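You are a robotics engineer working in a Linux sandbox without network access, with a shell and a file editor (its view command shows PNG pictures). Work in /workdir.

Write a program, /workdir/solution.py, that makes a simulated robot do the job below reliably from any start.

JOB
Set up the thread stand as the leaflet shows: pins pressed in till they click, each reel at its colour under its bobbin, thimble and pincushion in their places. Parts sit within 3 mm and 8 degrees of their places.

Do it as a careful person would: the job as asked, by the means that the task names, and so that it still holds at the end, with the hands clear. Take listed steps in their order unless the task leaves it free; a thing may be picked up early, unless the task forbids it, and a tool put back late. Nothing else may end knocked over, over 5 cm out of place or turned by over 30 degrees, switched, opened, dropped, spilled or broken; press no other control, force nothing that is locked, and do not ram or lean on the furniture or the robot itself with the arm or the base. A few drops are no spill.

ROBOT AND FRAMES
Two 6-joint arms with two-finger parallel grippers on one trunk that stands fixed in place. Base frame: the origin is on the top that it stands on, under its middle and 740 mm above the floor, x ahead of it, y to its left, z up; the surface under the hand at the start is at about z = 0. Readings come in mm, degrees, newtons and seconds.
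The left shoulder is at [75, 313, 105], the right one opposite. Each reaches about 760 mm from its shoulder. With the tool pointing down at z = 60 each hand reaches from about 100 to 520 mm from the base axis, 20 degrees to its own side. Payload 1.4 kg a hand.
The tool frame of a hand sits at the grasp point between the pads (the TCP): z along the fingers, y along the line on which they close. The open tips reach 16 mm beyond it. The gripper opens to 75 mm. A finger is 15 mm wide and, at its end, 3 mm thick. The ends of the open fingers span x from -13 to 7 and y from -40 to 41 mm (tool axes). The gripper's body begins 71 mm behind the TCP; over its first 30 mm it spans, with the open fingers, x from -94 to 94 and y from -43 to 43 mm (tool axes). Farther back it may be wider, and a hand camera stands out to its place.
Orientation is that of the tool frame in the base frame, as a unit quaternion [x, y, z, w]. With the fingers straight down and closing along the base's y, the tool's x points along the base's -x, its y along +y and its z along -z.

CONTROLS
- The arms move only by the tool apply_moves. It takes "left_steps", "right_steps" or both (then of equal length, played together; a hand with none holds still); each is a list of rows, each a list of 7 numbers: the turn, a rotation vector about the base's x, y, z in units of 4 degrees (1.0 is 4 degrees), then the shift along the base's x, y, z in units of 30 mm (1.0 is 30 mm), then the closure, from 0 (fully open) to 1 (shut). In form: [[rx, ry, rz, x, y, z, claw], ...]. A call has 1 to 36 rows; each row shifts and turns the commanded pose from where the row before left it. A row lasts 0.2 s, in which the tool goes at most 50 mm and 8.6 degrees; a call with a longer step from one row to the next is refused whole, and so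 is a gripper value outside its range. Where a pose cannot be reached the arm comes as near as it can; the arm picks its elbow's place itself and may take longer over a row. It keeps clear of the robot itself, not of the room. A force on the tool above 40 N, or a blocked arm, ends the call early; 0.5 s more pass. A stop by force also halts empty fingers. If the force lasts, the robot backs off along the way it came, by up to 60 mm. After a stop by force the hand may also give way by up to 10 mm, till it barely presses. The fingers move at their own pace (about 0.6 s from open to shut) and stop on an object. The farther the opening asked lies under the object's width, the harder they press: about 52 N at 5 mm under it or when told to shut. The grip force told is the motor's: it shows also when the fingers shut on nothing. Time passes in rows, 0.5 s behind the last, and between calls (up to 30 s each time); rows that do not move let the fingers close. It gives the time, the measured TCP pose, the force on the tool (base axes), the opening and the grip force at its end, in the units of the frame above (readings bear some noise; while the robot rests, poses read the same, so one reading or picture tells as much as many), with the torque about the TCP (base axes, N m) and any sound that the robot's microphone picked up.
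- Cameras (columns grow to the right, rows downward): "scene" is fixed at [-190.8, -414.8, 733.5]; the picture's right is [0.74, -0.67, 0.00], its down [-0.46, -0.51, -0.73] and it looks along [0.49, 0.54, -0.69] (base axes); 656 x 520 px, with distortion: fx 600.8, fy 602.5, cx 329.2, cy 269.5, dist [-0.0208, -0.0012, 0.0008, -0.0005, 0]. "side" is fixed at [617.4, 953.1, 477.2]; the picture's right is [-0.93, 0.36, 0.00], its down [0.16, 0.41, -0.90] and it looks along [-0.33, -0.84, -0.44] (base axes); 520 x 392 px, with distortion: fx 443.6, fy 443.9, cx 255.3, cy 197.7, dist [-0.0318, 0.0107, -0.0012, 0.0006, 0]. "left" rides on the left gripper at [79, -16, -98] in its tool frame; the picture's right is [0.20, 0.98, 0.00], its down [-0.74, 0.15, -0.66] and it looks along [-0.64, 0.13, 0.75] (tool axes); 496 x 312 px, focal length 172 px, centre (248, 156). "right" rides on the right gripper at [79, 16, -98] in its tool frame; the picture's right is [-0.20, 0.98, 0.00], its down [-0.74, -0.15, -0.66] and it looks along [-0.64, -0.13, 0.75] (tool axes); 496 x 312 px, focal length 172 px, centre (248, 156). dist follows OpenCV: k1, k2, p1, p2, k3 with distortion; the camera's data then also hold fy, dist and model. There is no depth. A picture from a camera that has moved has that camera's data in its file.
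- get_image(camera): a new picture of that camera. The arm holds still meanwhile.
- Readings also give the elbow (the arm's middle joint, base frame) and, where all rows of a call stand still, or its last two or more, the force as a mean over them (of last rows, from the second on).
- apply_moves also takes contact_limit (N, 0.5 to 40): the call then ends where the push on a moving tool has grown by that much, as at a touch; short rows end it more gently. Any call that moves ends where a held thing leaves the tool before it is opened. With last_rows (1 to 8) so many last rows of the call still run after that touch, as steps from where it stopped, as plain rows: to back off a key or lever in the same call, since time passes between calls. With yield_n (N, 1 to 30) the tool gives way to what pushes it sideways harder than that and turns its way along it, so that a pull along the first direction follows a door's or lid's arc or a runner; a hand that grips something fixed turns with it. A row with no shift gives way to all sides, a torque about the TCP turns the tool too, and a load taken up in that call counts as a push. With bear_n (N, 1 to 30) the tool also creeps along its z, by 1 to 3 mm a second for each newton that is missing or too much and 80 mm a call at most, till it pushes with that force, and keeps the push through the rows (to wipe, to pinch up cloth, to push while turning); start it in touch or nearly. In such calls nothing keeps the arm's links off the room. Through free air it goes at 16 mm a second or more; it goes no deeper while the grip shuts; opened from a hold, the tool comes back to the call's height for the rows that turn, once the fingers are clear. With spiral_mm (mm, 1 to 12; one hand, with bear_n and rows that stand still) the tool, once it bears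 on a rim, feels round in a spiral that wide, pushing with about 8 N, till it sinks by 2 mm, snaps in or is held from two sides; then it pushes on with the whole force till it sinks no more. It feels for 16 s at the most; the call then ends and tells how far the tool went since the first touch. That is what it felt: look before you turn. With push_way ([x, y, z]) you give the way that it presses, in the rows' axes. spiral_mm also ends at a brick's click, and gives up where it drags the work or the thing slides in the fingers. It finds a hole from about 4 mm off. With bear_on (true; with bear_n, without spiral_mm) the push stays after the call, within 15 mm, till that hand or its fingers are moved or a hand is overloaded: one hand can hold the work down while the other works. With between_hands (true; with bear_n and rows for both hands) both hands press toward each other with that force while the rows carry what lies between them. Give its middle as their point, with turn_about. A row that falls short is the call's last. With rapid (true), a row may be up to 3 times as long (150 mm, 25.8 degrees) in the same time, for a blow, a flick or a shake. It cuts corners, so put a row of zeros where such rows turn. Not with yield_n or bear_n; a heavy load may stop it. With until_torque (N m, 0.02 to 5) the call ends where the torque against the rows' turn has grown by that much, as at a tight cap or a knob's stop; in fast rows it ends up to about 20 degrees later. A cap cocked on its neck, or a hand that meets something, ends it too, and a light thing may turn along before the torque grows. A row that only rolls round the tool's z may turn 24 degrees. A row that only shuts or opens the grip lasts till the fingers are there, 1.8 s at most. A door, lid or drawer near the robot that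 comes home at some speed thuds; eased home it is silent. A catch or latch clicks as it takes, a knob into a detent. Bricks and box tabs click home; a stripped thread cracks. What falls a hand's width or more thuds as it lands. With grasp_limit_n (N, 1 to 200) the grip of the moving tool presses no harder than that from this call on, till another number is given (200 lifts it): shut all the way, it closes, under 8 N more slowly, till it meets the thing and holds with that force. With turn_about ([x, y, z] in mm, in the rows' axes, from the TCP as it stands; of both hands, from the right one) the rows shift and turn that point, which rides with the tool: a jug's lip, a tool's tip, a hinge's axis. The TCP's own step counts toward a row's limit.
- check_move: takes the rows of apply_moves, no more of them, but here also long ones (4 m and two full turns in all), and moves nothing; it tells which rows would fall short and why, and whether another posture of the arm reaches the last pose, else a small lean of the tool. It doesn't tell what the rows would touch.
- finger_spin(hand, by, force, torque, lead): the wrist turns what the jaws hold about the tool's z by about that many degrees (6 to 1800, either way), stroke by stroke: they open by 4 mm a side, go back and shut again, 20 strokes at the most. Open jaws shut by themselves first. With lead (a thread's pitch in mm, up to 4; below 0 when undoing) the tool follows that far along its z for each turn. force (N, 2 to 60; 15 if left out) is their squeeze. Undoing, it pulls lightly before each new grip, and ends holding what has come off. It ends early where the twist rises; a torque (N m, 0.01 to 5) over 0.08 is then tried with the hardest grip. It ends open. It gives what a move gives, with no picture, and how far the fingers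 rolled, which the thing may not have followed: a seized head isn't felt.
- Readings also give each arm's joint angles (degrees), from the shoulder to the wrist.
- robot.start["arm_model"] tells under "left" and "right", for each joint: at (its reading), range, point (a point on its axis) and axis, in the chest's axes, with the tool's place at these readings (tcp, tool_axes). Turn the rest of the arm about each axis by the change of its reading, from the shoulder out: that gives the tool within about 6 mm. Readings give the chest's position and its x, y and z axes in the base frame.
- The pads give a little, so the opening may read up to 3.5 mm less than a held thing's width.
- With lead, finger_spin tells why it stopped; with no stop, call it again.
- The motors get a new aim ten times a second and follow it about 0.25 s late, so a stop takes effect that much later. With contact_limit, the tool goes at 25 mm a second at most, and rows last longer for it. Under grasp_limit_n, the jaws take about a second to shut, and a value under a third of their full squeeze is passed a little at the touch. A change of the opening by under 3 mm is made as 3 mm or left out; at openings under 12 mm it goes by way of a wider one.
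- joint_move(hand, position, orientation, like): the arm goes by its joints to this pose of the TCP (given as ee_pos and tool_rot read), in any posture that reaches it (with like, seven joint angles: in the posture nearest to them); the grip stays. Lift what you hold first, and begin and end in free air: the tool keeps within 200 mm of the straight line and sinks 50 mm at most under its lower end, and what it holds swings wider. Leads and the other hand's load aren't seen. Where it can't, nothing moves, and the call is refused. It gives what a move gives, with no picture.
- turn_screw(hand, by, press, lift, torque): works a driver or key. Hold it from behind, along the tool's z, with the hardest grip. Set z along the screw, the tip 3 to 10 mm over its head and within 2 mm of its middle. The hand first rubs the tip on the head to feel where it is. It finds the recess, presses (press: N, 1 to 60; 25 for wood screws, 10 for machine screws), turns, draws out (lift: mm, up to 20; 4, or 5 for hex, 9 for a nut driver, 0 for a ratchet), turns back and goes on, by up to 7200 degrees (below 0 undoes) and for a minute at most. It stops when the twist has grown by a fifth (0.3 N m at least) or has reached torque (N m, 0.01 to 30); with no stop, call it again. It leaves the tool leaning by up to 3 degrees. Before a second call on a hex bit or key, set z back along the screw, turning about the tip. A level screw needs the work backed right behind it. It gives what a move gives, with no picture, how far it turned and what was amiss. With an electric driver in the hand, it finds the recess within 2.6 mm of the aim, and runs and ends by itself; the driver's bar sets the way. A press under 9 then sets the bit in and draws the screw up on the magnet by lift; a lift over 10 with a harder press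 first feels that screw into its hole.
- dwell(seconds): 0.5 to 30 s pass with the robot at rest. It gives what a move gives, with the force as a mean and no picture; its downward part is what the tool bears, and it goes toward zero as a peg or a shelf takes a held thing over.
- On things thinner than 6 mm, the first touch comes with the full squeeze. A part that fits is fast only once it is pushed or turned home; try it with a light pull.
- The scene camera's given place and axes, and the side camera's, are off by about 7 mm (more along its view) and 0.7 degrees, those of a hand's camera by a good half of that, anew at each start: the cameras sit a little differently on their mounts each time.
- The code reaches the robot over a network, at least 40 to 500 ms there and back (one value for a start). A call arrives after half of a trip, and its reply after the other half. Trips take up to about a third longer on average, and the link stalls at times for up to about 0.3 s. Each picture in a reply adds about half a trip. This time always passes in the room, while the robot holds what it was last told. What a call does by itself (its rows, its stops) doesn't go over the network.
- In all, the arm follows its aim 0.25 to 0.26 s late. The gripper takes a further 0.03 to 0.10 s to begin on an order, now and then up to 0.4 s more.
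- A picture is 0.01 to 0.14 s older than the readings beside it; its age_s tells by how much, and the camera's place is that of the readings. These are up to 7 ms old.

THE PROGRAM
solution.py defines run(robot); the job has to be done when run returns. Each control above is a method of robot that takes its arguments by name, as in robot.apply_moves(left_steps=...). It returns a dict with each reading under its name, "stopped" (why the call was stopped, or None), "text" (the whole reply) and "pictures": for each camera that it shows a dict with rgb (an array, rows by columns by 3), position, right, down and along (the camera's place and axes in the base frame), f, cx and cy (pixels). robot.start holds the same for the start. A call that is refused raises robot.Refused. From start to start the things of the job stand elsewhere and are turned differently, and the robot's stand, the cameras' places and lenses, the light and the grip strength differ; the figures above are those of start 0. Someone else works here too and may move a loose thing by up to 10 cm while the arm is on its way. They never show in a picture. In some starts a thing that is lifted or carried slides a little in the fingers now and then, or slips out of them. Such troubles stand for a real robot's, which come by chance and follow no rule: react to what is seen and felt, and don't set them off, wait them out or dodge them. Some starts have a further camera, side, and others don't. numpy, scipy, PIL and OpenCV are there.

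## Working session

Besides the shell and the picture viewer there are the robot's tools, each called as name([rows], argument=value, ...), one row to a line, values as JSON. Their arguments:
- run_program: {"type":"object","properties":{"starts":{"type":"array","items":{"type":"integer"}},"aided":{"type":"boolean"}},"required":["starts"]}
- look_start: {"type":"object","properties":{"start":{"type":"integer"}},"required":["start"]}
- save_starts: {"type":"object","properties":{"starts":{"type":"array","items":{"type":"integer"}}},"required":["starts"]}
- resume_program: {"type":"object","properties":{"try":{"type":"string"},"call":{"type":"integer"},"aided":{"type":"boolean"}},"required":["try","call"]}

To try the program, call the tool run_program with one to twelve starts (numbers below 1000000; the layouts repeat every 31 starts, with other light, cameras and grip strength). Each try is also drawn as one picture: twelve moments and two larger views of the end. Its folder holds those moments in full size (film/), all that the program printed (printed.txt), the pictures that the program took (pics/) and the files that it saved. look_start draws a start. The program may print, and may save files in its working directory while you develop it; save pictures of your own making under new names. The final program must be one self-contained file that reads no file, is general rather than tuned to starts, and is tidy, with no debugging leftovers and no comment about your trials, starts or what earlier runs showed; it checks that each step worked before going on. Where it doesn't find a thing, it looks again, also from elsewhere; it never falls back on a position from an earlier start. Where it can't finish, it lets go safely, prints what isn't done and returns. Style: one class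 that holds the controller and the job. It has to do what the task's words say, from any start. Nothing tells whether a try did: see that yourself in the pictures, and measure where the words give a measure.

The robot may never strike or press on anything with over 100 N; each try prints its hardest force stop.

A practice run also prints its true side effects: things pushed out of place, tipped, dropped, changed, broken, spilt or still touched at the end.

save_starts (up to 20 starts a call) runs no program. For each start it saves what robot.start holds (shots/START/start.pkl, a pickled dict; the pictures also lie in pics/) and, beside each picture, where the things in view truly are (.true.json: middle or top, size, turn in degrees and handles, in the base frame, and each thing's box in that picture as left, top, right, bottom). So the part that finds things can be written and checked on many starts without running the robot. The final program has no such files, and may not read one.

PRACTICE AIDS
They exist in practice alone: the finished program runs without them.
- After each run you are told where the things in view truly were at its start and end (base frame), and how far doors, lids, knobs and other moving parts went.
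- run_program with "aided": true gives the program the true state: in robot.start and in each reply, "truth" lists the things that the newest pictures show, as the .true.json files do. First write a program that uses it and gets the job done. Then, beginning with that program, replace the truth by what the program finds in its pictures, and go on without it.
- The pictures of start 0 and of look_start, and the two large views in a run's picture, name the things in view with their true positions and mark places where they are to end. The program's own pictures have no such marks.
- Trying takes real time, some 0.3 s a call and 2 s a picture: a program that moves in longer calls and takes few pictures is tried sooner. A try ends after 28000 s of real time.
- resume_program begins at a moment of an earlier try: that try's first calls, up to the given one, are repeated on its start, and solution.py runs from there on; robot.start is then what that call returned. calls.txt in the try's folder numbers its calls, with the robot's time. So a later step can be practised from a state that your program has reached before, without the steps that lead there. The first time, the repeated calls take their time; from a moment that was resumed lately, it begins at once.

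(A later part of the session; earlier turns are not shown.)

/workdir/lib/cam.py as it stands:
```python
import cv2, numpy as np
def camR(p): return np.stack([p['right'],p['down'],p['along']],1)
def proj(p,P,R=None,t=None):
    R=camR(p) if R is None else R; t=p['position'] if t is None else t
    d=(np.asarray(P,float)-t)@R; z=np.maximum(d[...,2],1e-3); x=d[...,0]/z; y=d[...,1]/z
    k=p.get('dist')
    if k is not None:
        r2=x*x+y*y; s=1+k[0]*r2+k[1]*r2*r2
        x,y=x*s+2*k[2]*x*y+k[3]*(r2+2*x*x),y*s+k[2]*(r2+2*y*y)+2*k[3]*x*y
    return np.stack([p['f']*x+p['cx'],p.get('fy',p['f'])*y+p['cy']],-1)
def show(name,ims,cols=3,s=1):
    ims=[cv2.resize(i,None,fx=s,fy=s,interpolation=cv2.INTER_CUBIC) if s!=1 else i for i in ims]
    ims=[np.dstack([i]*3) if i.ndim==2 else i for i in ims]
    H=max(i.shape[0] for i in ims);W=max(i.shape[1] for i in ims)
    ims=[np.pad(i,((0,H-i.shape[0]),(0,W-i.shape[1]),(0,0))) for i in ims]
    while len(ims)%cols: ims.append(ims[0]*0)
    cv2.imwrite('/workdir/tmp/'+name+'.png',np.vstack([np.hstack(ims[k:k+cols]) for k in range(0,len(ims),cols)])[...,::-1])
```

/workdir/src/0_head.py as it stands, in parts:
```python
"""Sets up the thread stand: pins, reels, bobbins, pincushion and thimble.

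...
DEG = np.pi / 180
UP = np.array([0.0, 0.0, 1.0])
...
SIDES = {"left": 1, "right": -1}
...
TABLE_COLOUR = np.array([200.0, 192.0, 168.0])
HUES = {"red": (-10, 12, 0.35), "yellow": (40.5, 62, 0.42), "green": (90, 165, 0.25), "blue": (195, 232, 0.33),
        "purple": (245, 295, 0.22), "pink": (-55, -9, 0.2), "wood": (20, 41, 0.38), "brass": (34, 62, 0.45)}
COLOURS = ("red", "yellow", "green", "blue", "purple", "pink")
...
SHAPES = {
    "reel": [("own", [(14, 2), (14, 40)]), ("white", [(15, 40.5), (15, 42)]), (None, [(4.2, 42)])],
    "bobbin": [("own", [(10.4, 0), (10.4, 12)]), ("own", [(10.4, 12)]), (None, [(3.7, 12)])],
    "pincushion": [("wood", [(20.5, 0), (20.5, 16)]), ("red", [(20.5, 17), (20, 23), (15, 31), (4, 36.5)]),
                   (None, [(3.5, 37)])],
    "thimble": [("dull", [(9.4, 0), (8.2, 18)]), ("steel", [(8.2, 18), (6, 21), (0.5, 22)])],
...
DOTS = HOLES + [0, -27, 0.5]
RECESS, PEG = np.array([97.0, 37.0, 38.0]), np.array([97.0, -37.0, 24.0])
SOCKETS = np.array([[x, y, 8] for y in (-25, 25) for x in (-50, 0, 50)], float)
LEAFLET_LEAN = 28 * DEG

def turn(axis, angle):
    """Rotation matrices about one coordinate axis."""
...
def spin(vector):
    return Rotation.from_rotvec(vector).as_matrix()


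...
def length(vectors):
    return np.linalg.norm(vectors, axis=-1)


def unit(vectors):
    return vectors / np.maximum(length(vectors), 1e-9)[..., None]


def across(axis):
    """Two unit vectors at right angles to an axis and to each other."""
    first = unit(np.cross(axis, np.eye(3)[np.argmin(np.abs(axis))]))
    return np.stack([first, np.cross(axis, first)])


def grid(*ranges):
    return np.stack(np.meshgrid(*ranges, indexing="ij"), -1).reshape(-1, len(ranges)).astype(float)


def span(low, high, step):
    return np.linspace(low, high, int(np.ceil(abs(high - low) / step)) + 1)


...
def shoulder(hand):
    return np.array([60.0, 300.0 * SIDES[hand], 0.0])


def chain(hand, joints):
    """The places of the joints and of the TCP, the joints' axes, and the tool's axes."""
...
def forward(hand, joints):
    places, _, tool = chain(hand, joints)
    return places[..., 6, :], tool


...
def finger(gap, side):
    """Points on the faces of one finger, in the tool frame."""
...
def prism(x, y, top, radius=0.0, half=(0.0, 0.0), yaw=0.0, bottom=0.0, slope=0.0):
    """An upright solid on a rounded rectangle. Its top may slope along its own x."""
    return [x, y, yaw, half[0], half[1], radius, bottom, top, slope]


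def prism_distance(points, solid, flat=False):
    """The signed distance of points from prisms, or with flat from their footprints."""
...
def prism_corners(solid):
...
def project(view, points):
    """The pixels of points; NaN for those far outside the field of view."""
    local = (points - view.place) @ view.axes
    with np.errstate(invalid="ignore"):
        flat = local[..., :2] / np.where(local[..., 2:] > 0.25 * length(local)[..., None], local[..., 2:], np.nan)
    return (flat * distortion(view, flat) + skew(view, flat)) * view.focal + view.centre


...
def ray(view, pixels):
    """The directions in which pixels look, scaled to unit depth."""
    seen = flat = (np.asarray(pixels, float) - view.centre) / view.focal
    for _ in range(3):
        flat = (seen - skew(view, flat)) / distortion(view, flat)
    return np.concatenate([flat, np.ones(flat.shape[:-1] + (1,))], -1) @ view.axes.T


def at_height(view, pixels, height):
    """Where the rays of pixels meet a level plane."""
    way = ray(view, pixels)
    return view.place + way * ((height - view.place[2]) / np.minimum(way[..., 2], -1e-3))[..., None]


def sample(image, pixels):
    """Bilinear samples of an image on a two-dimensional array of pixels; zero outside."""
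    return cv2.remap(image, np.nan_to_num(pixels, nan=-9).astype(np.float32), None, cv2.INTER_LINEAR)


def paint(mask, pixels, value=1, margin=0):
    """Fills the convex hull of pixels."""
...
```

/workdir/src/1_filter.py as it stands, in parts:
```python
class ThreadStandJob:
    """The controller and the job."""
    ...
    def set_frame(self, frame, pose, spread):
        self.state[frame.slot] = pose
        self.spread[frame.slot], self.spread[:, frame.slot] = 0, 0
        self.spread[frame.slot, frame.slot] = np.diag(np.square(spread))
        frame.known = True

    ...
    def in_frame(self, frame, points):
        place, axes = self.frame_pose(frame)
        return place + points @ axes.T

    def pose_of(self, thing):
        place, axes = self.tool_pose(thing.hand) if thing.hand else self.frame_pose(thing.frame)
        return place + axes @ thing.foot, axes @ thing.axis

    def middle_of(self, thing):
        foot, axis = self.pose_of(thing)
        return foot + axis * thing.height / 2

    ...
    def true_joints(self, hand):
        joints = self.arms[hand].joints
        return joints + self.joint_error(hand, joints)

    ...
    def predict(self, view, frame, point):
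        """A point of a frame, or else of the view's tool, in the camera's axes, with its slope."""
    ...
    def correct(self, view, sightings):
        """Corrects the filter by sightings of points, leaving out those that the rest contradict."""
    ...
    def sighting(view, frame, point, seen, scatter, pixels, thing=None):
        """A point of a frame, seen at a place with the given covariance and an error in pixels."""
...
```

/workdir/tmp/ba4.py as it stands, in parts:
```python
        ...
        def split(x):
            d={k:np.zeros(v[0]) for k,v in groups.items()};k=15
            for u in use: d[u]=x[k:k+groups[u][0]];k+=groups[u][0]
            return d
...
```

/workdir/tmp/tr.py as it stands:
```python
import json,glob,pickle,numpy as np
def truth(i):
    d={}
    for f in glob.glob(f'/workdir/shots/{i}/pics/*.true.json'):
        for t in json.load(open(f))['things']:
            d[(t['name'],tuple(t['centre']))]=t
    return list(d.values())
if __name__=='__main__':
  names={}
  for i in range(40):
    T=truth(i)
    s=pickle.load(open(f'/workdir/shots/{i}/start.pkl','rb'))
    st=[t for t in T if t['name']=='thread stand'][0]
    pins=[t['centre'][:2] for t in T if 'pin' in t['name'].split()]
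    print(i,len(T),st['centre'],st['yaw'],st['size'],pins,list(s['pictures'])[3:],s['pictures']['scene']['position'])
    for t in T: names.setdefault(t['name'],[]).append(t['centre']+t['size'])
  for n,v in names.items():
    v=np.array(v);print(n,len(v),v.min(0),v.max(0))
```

```bash
cd /workdir
cat > src/2_room.py <<'E'
    # ---------------------------------------------------------------- the room

    def solids(self, leave_out=()):
        """What stands on the table, as prisms, with the frame or thing that each belongs to."""
        found = [(None, prism(0, 0, 58, 55)), (None, prism(0, 0, 100, 38))]
        found += [(None, prism(MAST_LEAN * (z - 60), 0, z + 20, 27, bottom=z - 20)) for z in range(120, 900, 40)]
        for hand in SIDES:
            x, y, _ = shoulder(hand)
            found += [(None, prism(x, y, 5, half=(38, 100))), (None, prism(x, y, 150, 48))]

        def block(frame, middle, top, half, **more):
            if frame.known:
                x, y, _ = self.in_frame(frame, np.array([*middle, 0]))
                found.append((frame, prism(x, y, top, half=half, yaw=self.state[frame.slot][2], **more)))

        block(self.stand, (0, 0), 24, (135, 73.5))
        block(self.stand, (0, 36.5), 48, (135, 37), bottom=24)
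        block(self.stand, PEG[:2], 38, (0, 0), radius=5.5, bottom=24)
        block(self.holder, (0, 0), 20, (75, 45))
        block(self.leaflet, (72, 0), 139, (72, 213), slope=1 / np.tan(LEAFLET_LEAN))
        block(self.leaflet, (190, 0), 139, (46, 213), slope=-3.0)
        for thing in self.parts:
            if thing.frame.known and not thing.hand and not any(thing is other for other in leave_out):
                foot, axis = self.pose_of(thing)
                x, y, z = foot + axis * thing.height / 2
                rise = abs(axis[2]) * thing.height / 2 + length(axis[:2]) * thing.radius
                half = length(axis[:2]) * thing.height / 2
                found.append((thing, prism(x, y, z + rise, thing.radius, (max(half - thing.radius / 2, 0), 0),
                                           np.arctan2(axis[1], axis[0]), z - rise)))
        return [owner for owner, _ in found], np.array([solid for _, solid in found])

    def arm_balls(self, hand, joints):
        """Balls (x, y, z, radius) that cover an arm's links from the shoulder to the wrist."""
        places, _, tool = chain(hand, joints)
        balls = [(places[..., 1, :] + (places[..., 2, :] - places[..., 1, :]) * s, r)
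                 for s, r in zip(span(0, 1, 1 / 6), (58, 44, 42, 42, 42, 44, 55))]
        balls += [(places[..., 2, :] + (places[..., 3, :] - places[..., 2, :]) * s, 48) for s in span(0.2, 1, 0.2)]
        balls += [(places[..., 6, :] + tool @ [-44, 0, z], r) for z, r in ((-205, 44), (-166, 44), (-120, 34))]
        return np.stack([np.concatenate([p, np.full(p.shape[:-1] + (1,), r)], -1) for p, r in balls], -2)

    @staticmethod
    def hand_parts(hand, gap):
        """Points on the two fingers, the gripper's body and its camera, in the tool frame."""
        body = np.r_[grid(span(-92, 2, 8), span(-48, 48, 8), [-62]), grid([-92, 2], span(-48, 48, 8), [-75, -88]),
                     grid(span(-92, 2, 8), [-48, 48], [-75, -88])]
        camera = np.r_[grid(span(63, 97, 7), span(-20, 20, 7) - 16 * SIDES[hand], [-82, -116]),
                       grid(span(0, 60, 8), [-8 * SIDES[hand]], [-112])]
        return [finger(gap, 1), finger(gap, -1), body, camera]

E
cat > src/3_vision.py <<'E'
    # ---------------------------------------------------------------- pictures

    def view_of(self, name, picture):
        """A picture with its camera's data, white-balanced on the table."""
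        view = Record(name=name, focal=np.array([picture["f"], picture.get("fy", picture["f"])]),
                      centre=np.array([picture["cx"], picture["cy"]]) - 0.5,
                      lens=np.array(picture.get("dist", np.zeros(5))), maps={},
                      told=(picture["position"], np.stack([picture[k] for k in ("right", "down", "along")], 1)),
                      joints=self.arms[name].joints if name in SIDES else None)
        self.aim(view)
        image = picture["rgb"].astype(np.float32)
        tables = self.gains.setdefault(name, [])
        if len(tables) < 7:
            colours = sample(image, project(view, grid(span(40, 460, 12), span(-600, 600, 12), [0]))[None])[0]
            colours = colours[(colours.max(1) > 90) & (colours.min(1) > 0.6 * colours.max(1))]
            tables.append(np.median(colours, 0) if len(colours) > 30 else TABLE_COLOUR)
        view.image = image * (TABLE_COLOUR / np.median(tables, 0)).astype(np.float32)
        view.size = np.array(image.shape[1::-1])
        self.mask_arms(view)
        return view

    def mask_arms(self, view):
        """Marks the pixels that the arms cover. The camera's own fingers are kept apart."""
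        view.arms, view.fingers = np.zeros(view.image.shape[:2], np.uint8), {}
        corners = unit(grid([-1, 0, 1], [-1, 0, 1], [-1, 0, 1]))
        for hand, arm in self.arms.items():
            joints = self.true_joints(hand)
            place, tool = forward(hand, joints)
            parts = [project(view, place + part[::3] @ tool.T) for part in self.hand_parts(hand, arm.gap)]
            balls = self.arm_balls(hand, joints)
            if hand == view.name:
                for side in (1, -1):
                    edge = project(view, place + finger(arm.gap, side) @ tool.T)
                    view.fingers[side] = paint(np.zeros_like(view.arms), edge, margin=1)
                parts, balls = parts[2:3], balls[:5]
            for pixels in parts:
                paint(view.arms, pixels, margin=6)
            for ball in balls:
                paint(view.arms, project(view, ball[:3] + corners * ball[3]), margin=3)

    @staticmethod
    def class_map(view, label):
        """One where a pixel belongs to a colour class, minus one elsewhere."""
        if not view.maps:
            view.maps["hsv"] = cv2.split(cv2.cvtColor(view.image / 255, cv2.COLOR_RGB2HSV))
        if label not in view.maps:
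            hue, saturation, value = view.maps["hsv"]
            blueness = (view.image[..., 2] - view.image[..., 0]) / (255 * value + 5)
            if label in HUES:
                low, high, least = HUES[label]
                inside = ((hue - low) % 360 < high - low) & (saturation > least) & (value > 0.12)
            elif label in ("white", "steel"):
                inside = (blueness > -0.04) & (saturation < 0.3) & (value > (0.42 if label == "white" else 0.2))
            elif label == "table":
                inside = (blueness < -0.02) & (saturation < 0.36) & (value > 0.3)
            elif label == "dark":
                inside = (value < 0.42) & (blueness > -0.3)
            else:
                inside = value < 0.68 * cv2.blur(value, (15, 15))
            view.maps[label] = np.where(inside, 1, -1).astype(np.float32)
        return view.maps[label]

    def clear_of(self, view, thing, foot, axis, owners, solids):
        """One where nothing is expected between the camera and a thing, zero elsewhere."""
        hidden, middle = view.arms.copy(), foot + axis * thing.height / 2
        if view.fingers:
            place, tool = view.tool
            gap, local, eye = self.arms[view.name].gap, (middle - place) @ tool, (view.place - place) @ tool
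            for side, mask in view.fingers.items():
                if max(side * local[1], side * eye[1]) > gap / 2 - 1:
                    hidden |= mask
            load = self.arms[view.name].load
            if load and load is not thing:
                for _, _, pixels in self.outline(view, load, *self.pose_of(load)):
                    paint(hidden, pixels, margin=3)
        steps = span(0.02, 1.4, 0.02)
        line = view.place + steps[:, None] * (middle - view.place)
        apart = prism_distance(line[:, None], solids, flat=True)
        near = prism_distance(line[:, None], solids).min(0) < thing.height / 2 + thing.radius + 12
        ahead = steps[apart.argmin(0)] < 0.99
        for k in np.flatnonzero(near & ahead & (solids[:, 7] > min(foot[2], middle[2]) + 2)):
            inside = apart[np.searchsorted(steps, 0.995), k] < 0
            if owners[k] is not thing and not (inside and solids[k, 7] < middle[2]):
                paint(hidden, project(view, prism_corners(solids[k])), margin=1)
        return (1 - hidden).astype(np.float32)

    @staticmethod
    def outline(view, thing, foot, axis):
        """A thing's parts from the farthest to the nearest: class, points on its rings, their pixels."""
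        angles = np.arange(32) * np.pi / 16
        circle = 1.003 * np.c_[np.cos(angles), np.sin(angles)] @ across(axis)
        parts = []
        for label, rings in SHAPES[thing.kind]:
            points = np.concatenate([foot + axis * z + circle * radius for radius, z in rings])
            parts.append((thing.colour if label == "own" else label, points, project(view, points)))
        return parts

    def locate(self, view, thing, foot, axis, reach, clear):
        """Slides a thing's colour template over the picture, by up to reach pixels."""
        parts = self.outline(view, thing, foot, axis)
        pixels = np.concatenate([p for _, _, p in parts])
        if not np.isfinite(pixels).all() or np.ptp(pixels, axis=0).max() > 250:
            return Record(foot=foot, quality=0.0, visible=0.0)
        corner = np.floor(pixels.min(0)) - 4
        size = (np.ceil(pixels.max(0)) + 5 - corner).astype(int)
        canvas = np.zeros(size[::-1] * 3, np.uint8)
        for k, (_, _, outline) in enumerate(parts):
            paint(canvas, (outline - corner) * 3 + 1, k + 1)
        body = (canvas > 0).astype(np.uint8)
        ring = cv2.dilate(body, np.ones((21, 21), np.uint8)) - cv2.dilate(body, np.ones((7, 7), np.uint8))
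        labels = list(dict.fromkeys(label for label, _, _ in parts if label and label != "dull"))
        regions = [(label, 0.7 / len(labels), np.isin(canvas, [k + 1 for k, p in enumerate(parts) if p[0] == label]))
                   for label in labels] + [(labels[-1 if thing.kind == "pincushion" else 0], -0.3, ring)]
        reach = int(np.ceil(reach))
        shift = np.c_[np.eye(2), reach - corner]

        def crop(image):
            return cv2.warpAffine(image, shift, tuple(map(int, size + 2 * reach)), flags=cv2.INTER_NEAREST)

        clear, score, visible = crop(clear), 0, 0
        for label, weight, region in regions:
            template = cv2.resize(region.astype(np.float32), tuple(map(int, size)), interpolation=cv2.INTER_AREA)
            template /= max(template.sum(), 1e-3)
            score = score + weight * cv2.matchTemplate(crop(self.class_map(view, label)) * clear, template,
                                                       cv2.TM_CCORR)
            visible = visible + abs(weight) * cv2.matchTemplate(clear, template, cv2.TM_CCORR)
        offsets = grid(*[np.arange(-reach, reach + 1)] * 2)[:, ::-1]
        quality = ((score + 0.03) / (visible + 0.06)).ravel()
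        best = np.argmax(quality - 0.05 * (length(offsets) / reach) ** 2)
        middle = foot + axis * thing.height / 2
        depth = (middle - view.place) @ view.axes[:, 2]
        moved = view.place + ray(view, project(view, middle) + offsets[best]) * depth - middle
        return Record(foot=foot + moved, quality=quality[best], visible=min(visible.ravel()[best], 1.0),
                      expected=visible[reach, reach])

    def contour(self, view, thing, foot, axis, clear):
        """Points on a thing's visible edges, with the edges' normals in the picture."""
        points, normals, covers = [], [], []
        for _, rings, pixels in self.outline(view, thing, foot, axis)[::-1]:
            if not np.isfinite(pixels).all():
                continue
            hull = cv2.convexHull(pixels.astype(np.float32), returnPoints=False)[:, 0]
            loop = np.r_[hull, hull[0]]
            sides = np.diff(pixels[loop], axis=0)
            arc = np.r_[0, np.cumsum(length(sides))]
            at = np.linspace(0, arc[-1], int(np.clip(arc[-1] / 2.5, 12, 48)), endpoint=False)
            side = np.clip(np.searchsorted(arc, at, "right") - 1, 0, len(sides) - 1)
            share = (at - arc[side]) / np.maximum(length(sides[side]), 1e-6)
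            edge = rings[loop[side]] + share[:, None] * (rings[loop[side + 1]] - rings[loop[side]])
            outward, where = unit(sides[:, ::-1] * [1, -1]), project(view, edge)
            keep = np.ones(len(at), bool)
            for normal, level in covers:
                keep &= (where @ normal.T - level).max(1) > 1.0
            probes = where[:, None] + outward[side][:, None] * np.array([-1.0, 0, 1.5])[:, None]
            keep &= sample(clear, probes).min(1) > 0.5
            points.append(edge[keep])
            normals.append(outward[side][keep])
            covers.append((outward, (outward * pixels[hull]).sum(1)))
        return (np.concatenate(points), np.concatenate(normals)) if points else (np.zeros((0, 3)), np.zeros((0, 2)))

    @staticmethod
    def trace(view, pixels, normals, reach):
        """The strongest change of colour near each pixel, along its normal: its offset and its strength."""
        steps = np.arange(-reach - 1, reach + 1.01, 0.5)
        profile = sample(view.image, pixels[:, None] + normals[:, None] * steps[:, None])
        change = length(profile[:, 2:] - profile[:, :-2])
        peaks = (change[:, 1:-1] >= change[:, :-2]) & (change[:, 1:-1] >= change[:, 2:])
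        best = np.argmax(peaks * np.sqrt(change[:, 1:-1]) * np.exp(-0.5 * (steps[2:-2] / reach) ** 2), 1)
        rows = np.arange(len(pixels))
        before, peak, after = (change[rows, best + k] for k in range(3))
        offset = steps[2 + best] + np.clip(0.25 * (after - before) / np.maximum(2 * peak - before - after, 1e-3),
                                           -0.25, 0.25)
        return offset, np.clip((peak - 4) / 14, 0, 1) * peaks[rows, best]

    def fit(self, view, thing, foot, axis, clear, slack, pivot):
        """Fits a thing's edges. Each row of slack is a likely shift and turn about the pivot."""
        def posed(amounts):
            twist = amounts @ slack
            return pivot + twist[:3] + spin(twist[3:]) @ (foot - pivot), spin(twist[3:]) @ axis

        amounts = np.zeros(len(slack))
        for reach in (2.5, 1.5, 1.5):
            points, normals = self.contour(view, thing, *posed(amounts), clear)
            if len(points) < 7:
                return None
            pixels = project(view, points)
            offset, strength = self.trace(view, pixels, normals, reach)
            nudged = points + 0.01 * (slack[:, None, :3] + np.cross(slack[:, None, 3:], points - pivot))
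            slope = ((project(view, nudged) - pixels) * normals).sum(-1).T / 0.01
            step, noise = np.zeros(len(slack)), 0.3 * np.sqrt(max(len(points) / 14, 1))
            for width in (reach, 0.8, 0.5, 0.5):
                weight = strength / (1 + ((offset - slope @ step) / width) ** 2) / noise ** 2
                scatter = np.linalg.inv(slope.T * weight @ slope + np.eye(len(slack)))
                step = scatter @ (slope.T * weight @ offset - amounts)
            amounts = amounts + step
        foot, axis = posed(amounts)
        lever = slack[:, :3] + np.cross(slack[:, 3:], foot + axis * thing.height / 2 - pivot)
        return Record(foot=foot, axis=axis, scatter=lever.T @ scatter @ lever, amounts=amounts,
                      support=np.mean(strength * (np.abs(offset - slope @ step) < 0.7)))

    def measure(self, view, thing, foot, axis, reach, room):
        """Looks for a standing thing near an expected pose; gives how well it matched and the fit, if any."""
        clear = self.clear_of(view, thing, foot, axis, *room)
        match = self.locate(view, thing, foot, axis, reach, clear)
        if match.visible < 0.4 or match.quality < 0.45:
            return match, None
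        middle = match.foot + axis * thing.height / 2
        sight = middle - view.place
        slack = np.zeros((5, 6))
        slack[:2, :3], slack[2, :3] = across(unit(sight)) * length(sight) * 4 / view.focal[0], 0.06 * sight
        slack[3:, 3:] = across(axis) * DEG
        fit = self.fit(view, thing, match.foot, axis, clear, slack, middle)
        return match, fit if fit and fit.support > 0.35 and abs(fit.amounts[2]) < 4 else None

    def sighting_of(self, view, thing, fit):
        return self.sighting(view, thing.frame, thing.foot + thing.axis * thing.height / 2,
                             fit.foot + fit.axis * thing.height / 2, fit.scatter,
                             0.25 if thing.frame is self.stand and not thing.done else 0.45, thing)

    def see(self, view):
        """Corrects the filter by the known things in a picture and looks for those that are missing."""
        prior, sightings, tried, absent, kept = (self.state.copy(), self.spread.copy()), [], {}, {}, []
        for _ in range(3):
            room, count = self.solids(), len(sightings)
            for k, thing in enumerate(self.things):
                if not thing.frame.known or thing.hand or any(s.thing is thing for s in sightings):
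                    continue
                local, slope = self.predict(view, thing.frame, thing.foot + thing.axis * thing.height / 2)
                pixel = project(view, self.middle_of(thing))
                scale = view.focal[0] / max(local[2], 1)
                if not (np.abs(pixel - view.size / 2) < view.size / 2).all() or scale * thing.radius < 1.6:
                    continue
                lateral = np.c_[np.eye(2), -local[:2] / local[2]] @ slope
                doubt = 3 * np.sqrt(np.linalg.eigvalsh(lateral @ self.spread @ lateral.T)[-1]) + 2
                if doubt > min({"hole": 14, "pin": 22}.get(thing.kind, 120), 0.6 * tried.get(k, np.inf)):
                    continue
                tried[k] = doubt
                match, fit = self.measure(view, thing, *self.pose_of(thing), min(doubt * scale + 1, 70), room)
                absent[k] = match.visible > 0 and match.expected > 0.7 and match.quality < 0.3
                if fit:
                    sightings.append(self.sighting_of(view, thing, fit))
            if len(sightings) == count:
                break
            self.state, self.spread = prior[0].copy(), prior[1].copy()
            kept = self.correct(view, sightings)
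        view.seen = [sighting.thing for sighting in kept]
        for k in tried:
            thing = self.things[k]
            if any(thing is other for other in view.seen):
                thing.sightings, thing.misses = thing.sightings + 1, 0
            elif absent[k] or any(s.thing is thing for s in sightings):
                thing.misses += 1
        self.discover(view)

    def discover(self, view):
        """Looks all over a picture for loose things whose place is unknown or in doubt."""
        wanted = [t for t in self.parts if t.frame is t.own and not t.hand and (t.misses or not t.frame.known)]
        if not wanted or not self.leaflet.known:
            return
        owners, solids = room = self.solids(wanted)
        covered = view.arms.copy()
        for solid in solids:
            paint(covered, project(view, prism_corners(solid)), margin=2)
        for mask in view.fingers.values():
            covered |= mask
        table = self.class_map(view, "table") > 0
        for thing in wanted:
            label = thing.colour or {"pincushion": "red", "thimble": "steel"}.get(thing.kind, "brass")
            rivals = [t for t in self.parts if (t.colour or "red") == label and t.kind not in ("pin", "thimble")]
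            blobs = ((self.class_map(view, label) > 0) & (covered == 0)).astype(np.uint8)
            _, _, stats, centres = cv2.connectedComponentsWithStats(blobs)
            best = None
            for stat, centre in zip(stats[1:], centres[1:]):
                foot = at_height(view, centre, thing.height * 0.6) * [1, 1, 0]
                scale = view.focal[0] / max((foot - view.place) @ view.axes[:, 2], 1)
                if not (-160 < foot[0] < 800 and abs(foot[1]) < 850 and scale * thing.radius > 2.5
                        and 0.1 < stat[4] / (scale ** 2 * 2 * thing.radius * thing.height) < 6):
                    continue
                around = project(view, foot + unit(grid([-1, 0, 1], [-1, 0, 1], [0])) * (thing.radius + 22))[None]
                if sample(table.astype(np.float32), around).mean() < 0.3:
                    continue
                reach = scale * thing.radius + 2
                match, fit = self.measure(view, thing, foot, UP, reach, room)
                if not fit or match.quality < 0.6 or match.visible < 0.7:
                    continue
                others = [self.locate(view, rival, at_height(view, centre, rival.height * 0.6) * [1, 1, 0], UP, reach,
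                                      1 - view.arms.astype(np.float32)) for rival in rivals if rival is not thing]
                fit.score = match.quality + fit.support
                if all(other.quality < match.quality for other in others) and (not best or fit.score > best.score):
                    best = fit
            if best:
                thing.foot, thing.axis, thing.sightings, thing.misses = np.zeros(3), UP, 1, 0
                place = at_height(view, project(view, best.foot + UP * thing.height / 2), thing.height / 2)
                self.set_frame(thing.own, [place[0], place[1], 0], [40, 40, DEG])
                self.correct(view, [self.sighting_of(view, thing, best)])
                view.seen.append(thing)
                for _, _, pixels in self.outline(view, thing, *self.pose_of(thing)):
                    paint(covered, pixels, margin=3)

    def search(self, views, pattern, low, high, yaws):
        """The pose (x, y, yaw) at which a pattern of (class, weight, points) matches the views best."""
        cell, origin = 3.0, np.array(low) - 330.0
        cells = grid(*(np.arange(a, b + 330, cell) for a, b in zip(origin, high)))
        shape = tuple(np.round((cells[-1] - origin) / cell).astype(int) + 1)
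        layers = []
        for label, weight, points in pattern:
            layer = np.zeros(shape, np.float32)
            for view in views:
                if points[0][2] not in view.levels:
                    view.levels[points[0][2]] = project(view, np.c_[cells, np.full(len(cells), points[0][2])])
                layer += sample(self.class_map(view, label) * view.clear, view.levels[points[0][2]].reshape(*shape, 2))
            layers.append((layer * weight / len(points) / len(views), np.array(points, float)[:, :2]))

        def scores(places, yaw, blurred):
            total = 0
            for layer, (_, points) in zip(blurred, layers):
                index = np.round((places[:, None] + points @ turn(2, yaw)[:2, :2].T - origin) / cell).astype(int)
                total = total + layer[index[..., 0], index[..., 1]].sum(1)
            return total

        def best_of(places, angles, blurred):
            table = np.array([scores(places, yaw, blurred) for yaw in angles])
            return sorted(((row.max(), *places[row.argmax()], yaw) for row, yaw in zip(table, angles)), reverse=True)

        rough = best_of(grid(span(low[0], high[0], 12), span(low[1], high[1], 12)), yaws,
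                        [cv2.blur(layer, (5, 5)) for layer, _ in layers])
        sharp = [cv2.blur(layer, (2, 2)) for layer, _ in layers]
        score, *pose = max(best_of(grid(x + span(-12, 12, 2), y + span(-12, 12, 2)), yaw + span(-4, 4, 1) * DEG,
                                   sharp)[0] for _, x, y, yaw in rough[:10])
        return score, np.array(pose)

    def find_furniture(self, views, frames):
        """Finds the leaflet, the stand or the pins' holder by their colours and shapes."""
        def patch(label, weight, aside, heights):
            return [(label, weight / len(heights),
                     grid([b * np.sin(LEAFLET_LEAN)], -span(*aside, 25), [round(b * np.cos(LEAFLET_LEAN))]))
                    for b in heights]

        def border(half_x, half_y, z):
            return np.r_[grid(span(-half_x, half_x, 25), [-half_y, half_y], [z]),
                         grid([-half_x, half_x], span(-half_y, half_y, 25), [z])]

        for frame in frames:
            owners, solids = self.solids()
            for view in views:
                hidden, view.levels = view.arms.copy(), {}
                for mask in view.fingers.values():
                    hidden |= mask
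                for owner, solid in zip(owners, solids):
                    if owner is None or owner is self.stand and frame is not owner:
                        paint(hidden, project(view, prism_corners(solid)), margin=3)
                view.clear = (1 - hidden).astype(np.float32)
            if frame is self.stand:
                pattern = [("wood", 1, border(129, 67, 4)), ("wood", 1, border(129, 67, 24)),
                           ("wood", 1, border(129, 30, 48) + [0, 37, 0]), ("wood", -0.7, border(165, 105, 24))]
                pattern += [(c, 0.12, [dot // 1]) for c, dot in zip(COLOURS, DOTS)]
                _, pose = self.search(views, pattern, (100, -420), (560, 420), np.arange(0, 360, 5) * DEG)
                self.set_frame(frame, pose, [10, 10, 3 * DEG])
            elif frame is self.holder:
                pins = [pin.foot for pin in self.pins if pin.frame is frame and not pin.hand]
                pattern = [("dark", 1, border(70, 40, 20)), ("dark", 1, border(70, 40, 4)),
                           ("dark", -1, border(100, 70, 20))]
                pattern += [("brass", len(pins) / 12, np.array(pins) * [1, 1, 0] + UP * z) for z in (24, 48, 72) if pins]
                _, pose = self.search(views, pattern, (60, -650), (680, 450), np.arange(0, 360, 5) * DEG)
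                self.set_frame(frame, pose, [5, 5, 2.5 * DEG])
            else:
                pattern = (patch("wood", 2, (62, 188), (34, 64, 95)) + patch("wood", 1, (-65, 15), (34, 64))
                           + patch("wood", 0.4, (-175, -135), (190,)) + patch("wood", -1, (-90, 200), (10, 125))
                           + patch("table", -1, (-195, 195), (10, 125, 285)))
                _, pose = self.search(views, pattern, (280, -480), (780, 480), np.arange(-80, 81, 4) * DEG)
                self.set_frame(frame, pose, [10, 10, 3 * DEG])

    def calibrate_camera(self, view):
        """Finds where a hand's camera sits on its mount from the tips of the open fingers."""
        arm, grey = self.arms[view.name], view.image.mean(-1)
        place, tool = view.tool
        sightings = []
        for side in (-1, 1):
            nominal = tip = np.array([7, side * (arm.gap / 2 + 1.45), 16.0])
            for half in (16, 7, 7):
                z, y = np.mgrid[half:-half - 0.01:-0.25, -half:half + 0.01:0.25]
                patch = sample(grey, project(view, place + (tip + np.stack([0 * y, y, z], -1)) @ tool.T))
                ground, black = np.percentile(patch, [70, 2])
                cover = np.clip((ground - patch) / max(ground - black, 1), 0, 1)
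                _, blobs = cv2.connectedComponents((cover > 0.5).astype(np.uint8))
                own = blobs == 1 + np.argmax(np.bincount(blobs[-1], minlength=2)[1:])
                own = cv2.dilate(own.astype(np.uint8), np.ones((9, 9), np.uint8))
                width = np.clip((cover - 0.15) / 0.7, 0, 1) * own
                row = np.argmax(width.sum(1) > 4.8)
                if row == 0 or ground < 100:
                    return
                end = np.interp(4.8, width.sum(1)[row - 1:row + 1], z[row - 1:row + 1, 0])
                tip = tip + [0, np.average(y, weights=width * (z > end - 3)), end]
            if np.std(patch[own == 0]) > 14:
                return
            seen = place + tool @ tip
            sightings.append(self.sighting(view, None, nominal, seen, np.outer(*[seen - view.place] * 2), 0.4))
        arm.tips_seen += len(self.correct(view, sightings)) == 2

E
sed -i 's/^LEAFLET_LEAN = 28 \* DEG/LEAFLET_LEAN = 28 * DEG\nMAST_LEAN = -0.3/' src/0_head.py
cat > lib/dev.py <<'E'
import sys,glob,pickle,json,time,os
sys.path[:0]=['/workdir/lib','/workdir/tmp']
def source(): return ''.join(open(f).read() for f in sorted(glob.glob('/workdir/src/[0-9]*.py')))
open('/workdir/tmp/sol.py','w').write(source())
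from sol import *
from cam import show
from tr import truth
np.set_printoptions(precision=2,suppress=True,linewidth=170)
def poly(im,px,s,col,o=(0,0)):
    px=px[np.isfinite(px[:,0])]
    if len(px)>2: cv2.polylines(im,[np.round(cv2.convexHull(((px-o+.5)*s-.5).astype(np.float32))*16).astype(np.int32)],True,col,1,cv2.LINE_AA,4)
def draw(J,v,s=1,box=None,solids=True):
    im=np.clip(v.image,0,255).astype(np.uint8);m=v.arms.copy()
    for f in v.fingers.values(): m|=f
    o=np.array(box[:2] if box else (0,0))
    if box: im=im[box[1]:box[3],box[0]:box[2]];m=m[box[1]:box[3],box[0]:box[2]]
    im=cv2.resize(im,None,fx=s,fy=s,interpolation=cv2.INTER_CUBIC);m=cv2.resize(m,im.shape[1::-1],interpolation=cv2.INTER_NEAREST)
    cv2.drawContours(im,cv2.findContours(m,cv2.RETR_LIST,cv2.CHAIN_APPROX_NONE)[0],-1,(255,128,0),1)
    if solids:
      for ow,so in zip(*J.solids(J.parts)): poly(im,project(v,prism_corners(so)),s,(0,200,255),o)
    for t in J.things:
        if t.frame.known or t.hand:
            seen=any(t is u for u in getattr(v,'seen',[]))
            for _,_,px in J.outline(v,t,*J.pose_of(t)): poly(im,px,s,(0,255,0) if seen else (255,0,255) if t.hand else (255,0,0),o)
    return im
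def tname(t): return {'reel':f'{t.colour} cotton reel','bobbin':f'{t.colour} wound bobbin','pincushion':'red pincushion','thimble':'steel thimble'}.get(t.kind)
E
cat > tmp/t1.py <<'E'
import sys;sys.path[:0]=['/workdir/lib']
from dev import *
ims=[]
for i in map(int,sys.argv[1:]):
    s=pickle.load(open(f'/workdir/shots/{i}/start.pkl','rb'));t0=time.time()
    J=ThreadStandJob(Record(start=s));T={t['name']:t for t in truth(i)}
    V=[J.view_of(n,s['pictures'][n]) for n in J.cameras]
    J.find_furniture(V,[J.stand,J.leaflet,J.holder]);t1=time.time()
    st=T['thread stand'];e0=J.state[J.stand.slot]-[*st['centre'][:2],st['yaw']*DEG]
    for v in V: J.see(v)
    for h in SIDES:
        v=J.view_of(h,s['pictures'][h]);J.calibrate_camera(v);J.mask_arms(v);J.see(v);V.append(v)
    for v in V: J.aim(v)
    bad=[(t.name,int(length(J.pose_of(t)[0][:2]-T[tname(t)]['centre'][:2]))) for t in J.parts[6:] if t.frame.known and tname(t) in T]
    pe=min(length(J.pose_of(p)[0][:2]-T['brass reel pin']['centre'][:2]) for p in J.pins) if 'brass reel pin' in T else -1
    print(i,'stand',e0[:2].round(),round((e0[2]/DEG+180)%360-180),'pin',round(pe),'leaf',(J.state[J.leaflet.slot]/[1,1,DEG]).round(),'n',len(bad),[b for b in bad if b[1]>25],[a.tips_seen for a in J.arms.values()],[len(v.seen) for v in V],'%.1f %.1f'%(t1-t0,time.time()-t1))
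    ims+=[draw(J,V[0])]
    if len(sys.argv)<4: ims+=[draw(J,v,1.3) for v in V[1:]]
show('a',ims[:6],2 if len(sys.argv)<4 else 3)
E
python tmp/t1.py 0
```

```text
0 stand [11.  0.] -2 pin 7 leaf [552. 142.   6.] n 9 [('thimble', 267)] [1, 0] [8, 7, 5, 0] 4.4 0.9
```

View /workdir/tmp/a.png

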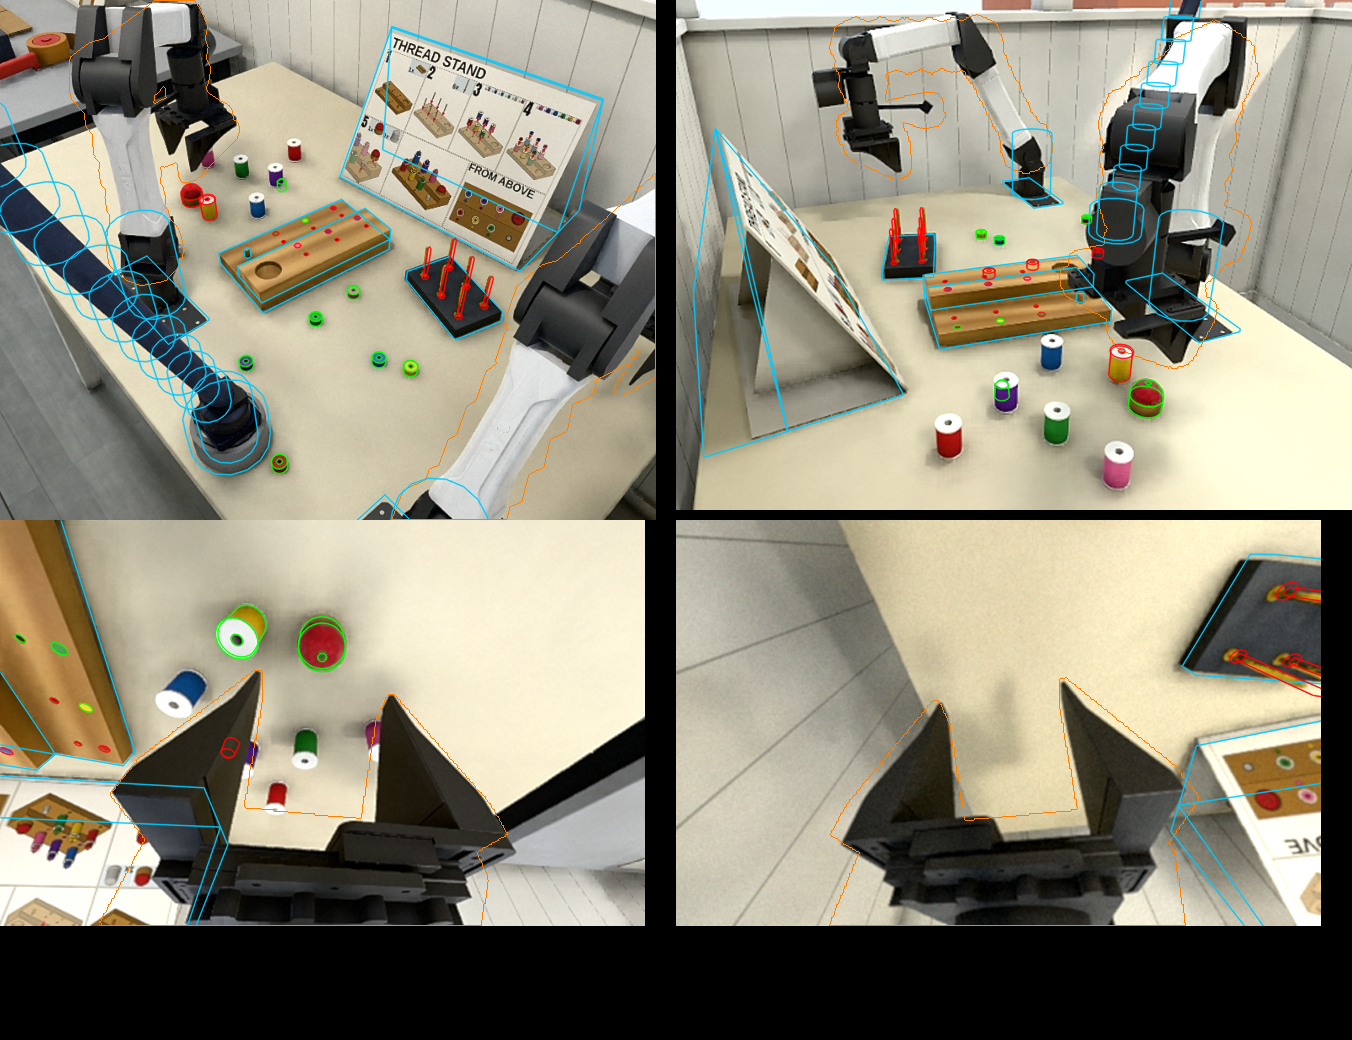

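```bash
cd /workdir; cat > tmp/t2.py <<'E'
import sys;sys.path[:0]=['/workdir/lib']
from dev import *
W=[];Tb=[];crops=[]
for i in range(40):
    s=pickle.load(open(f'/workdir/shots/{i}/start.pkl','rb'))
    J=ThreadStandJob(Record(start=s));T={t['name']:t for t in truth(i)}
    for n in s['pictures']:
        v=J.view_of(n,s['pictures'][n]);clear=1-v.arms.astype(np.float32)
        for m in v.fingers.values(): clear*=1-m
        sh=SHAPES['reel'];SHAPES['reel']=[sh[0],(None,sh[1][1])]
        for t in J.reels:
            if tname(t) not in T: continue
            f=np.array([*T[tname(t)]['centre'][:2],0.]);px=project(v,f)
            if not (np.abs(px-v.size/2)<v.size/2-20).all(): continue
            m=J.locate(v,t,f,UP,22,clear)
            if m.quality>.7 and m.visible>.9:
                a=np.arange(8)*np.pi/4;c=np.c_[np.cos(a),np.sin(a),0*a]
                top=np.median(sample(v.image,project(v,m.foot+UP*42+c*9.5)[None])[0],0);tb=np.median(sample(v.image,project(v,m.foot+c*45)[None])[0],0)
                raw=np.median(sample(s['pictures'][n]['rgb'],project(v,m.foot+UP*42+c*9.5)[None])[0],0)
                W.append([n in SIDES,*top,(top[2]-top[0])/top.max(),(tb[2]-tb[0])/tb.max(),top[2]/tb[2],raw.max(),m.quality])
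        SHAPES['reel']=sh
W=np.array(W)
for k in (0,1): print((W[:,0]==k).sum());print(np.percentile(W[W[:,0]==k,1:],[1,10,50,90,99],axis=0))
E
python tmp/t2.py
```

```text
304
[[200.96 199.12 187.52  -0.1   -0.33   1.19 182.59   0.71]
 [215.47 212.62 205.44  -0.07  -0.21   1.29 201.65   0.74]
 [242.75 241.32 232.95  -0.04  -0.18   1.43 233.     0.83]
 [260.68 259.67 252.47  -0.02  -0.16   1.59 251.35   0.89]
 [282.1  280.09 268.86   0.02  -0.14   2.11 255.     0.91]]
80
[[199.3  196.72 190.57  -0.06  -0.2    1.23 193.97   0.71]
 [211.58 215.4  208.54  -0.04  -0.18   1.35 201.4    0.73]
 [242.57 243.84 237.72  -0.02  -0.16   1.47 225.5    0.81]
 [257.84 259.56 253.97   0.    -0.15   1.57 254.     0.9 ]
 [276.74 273.11 264.16   0.03  -0.13   1.67 255.     0.93]]
```

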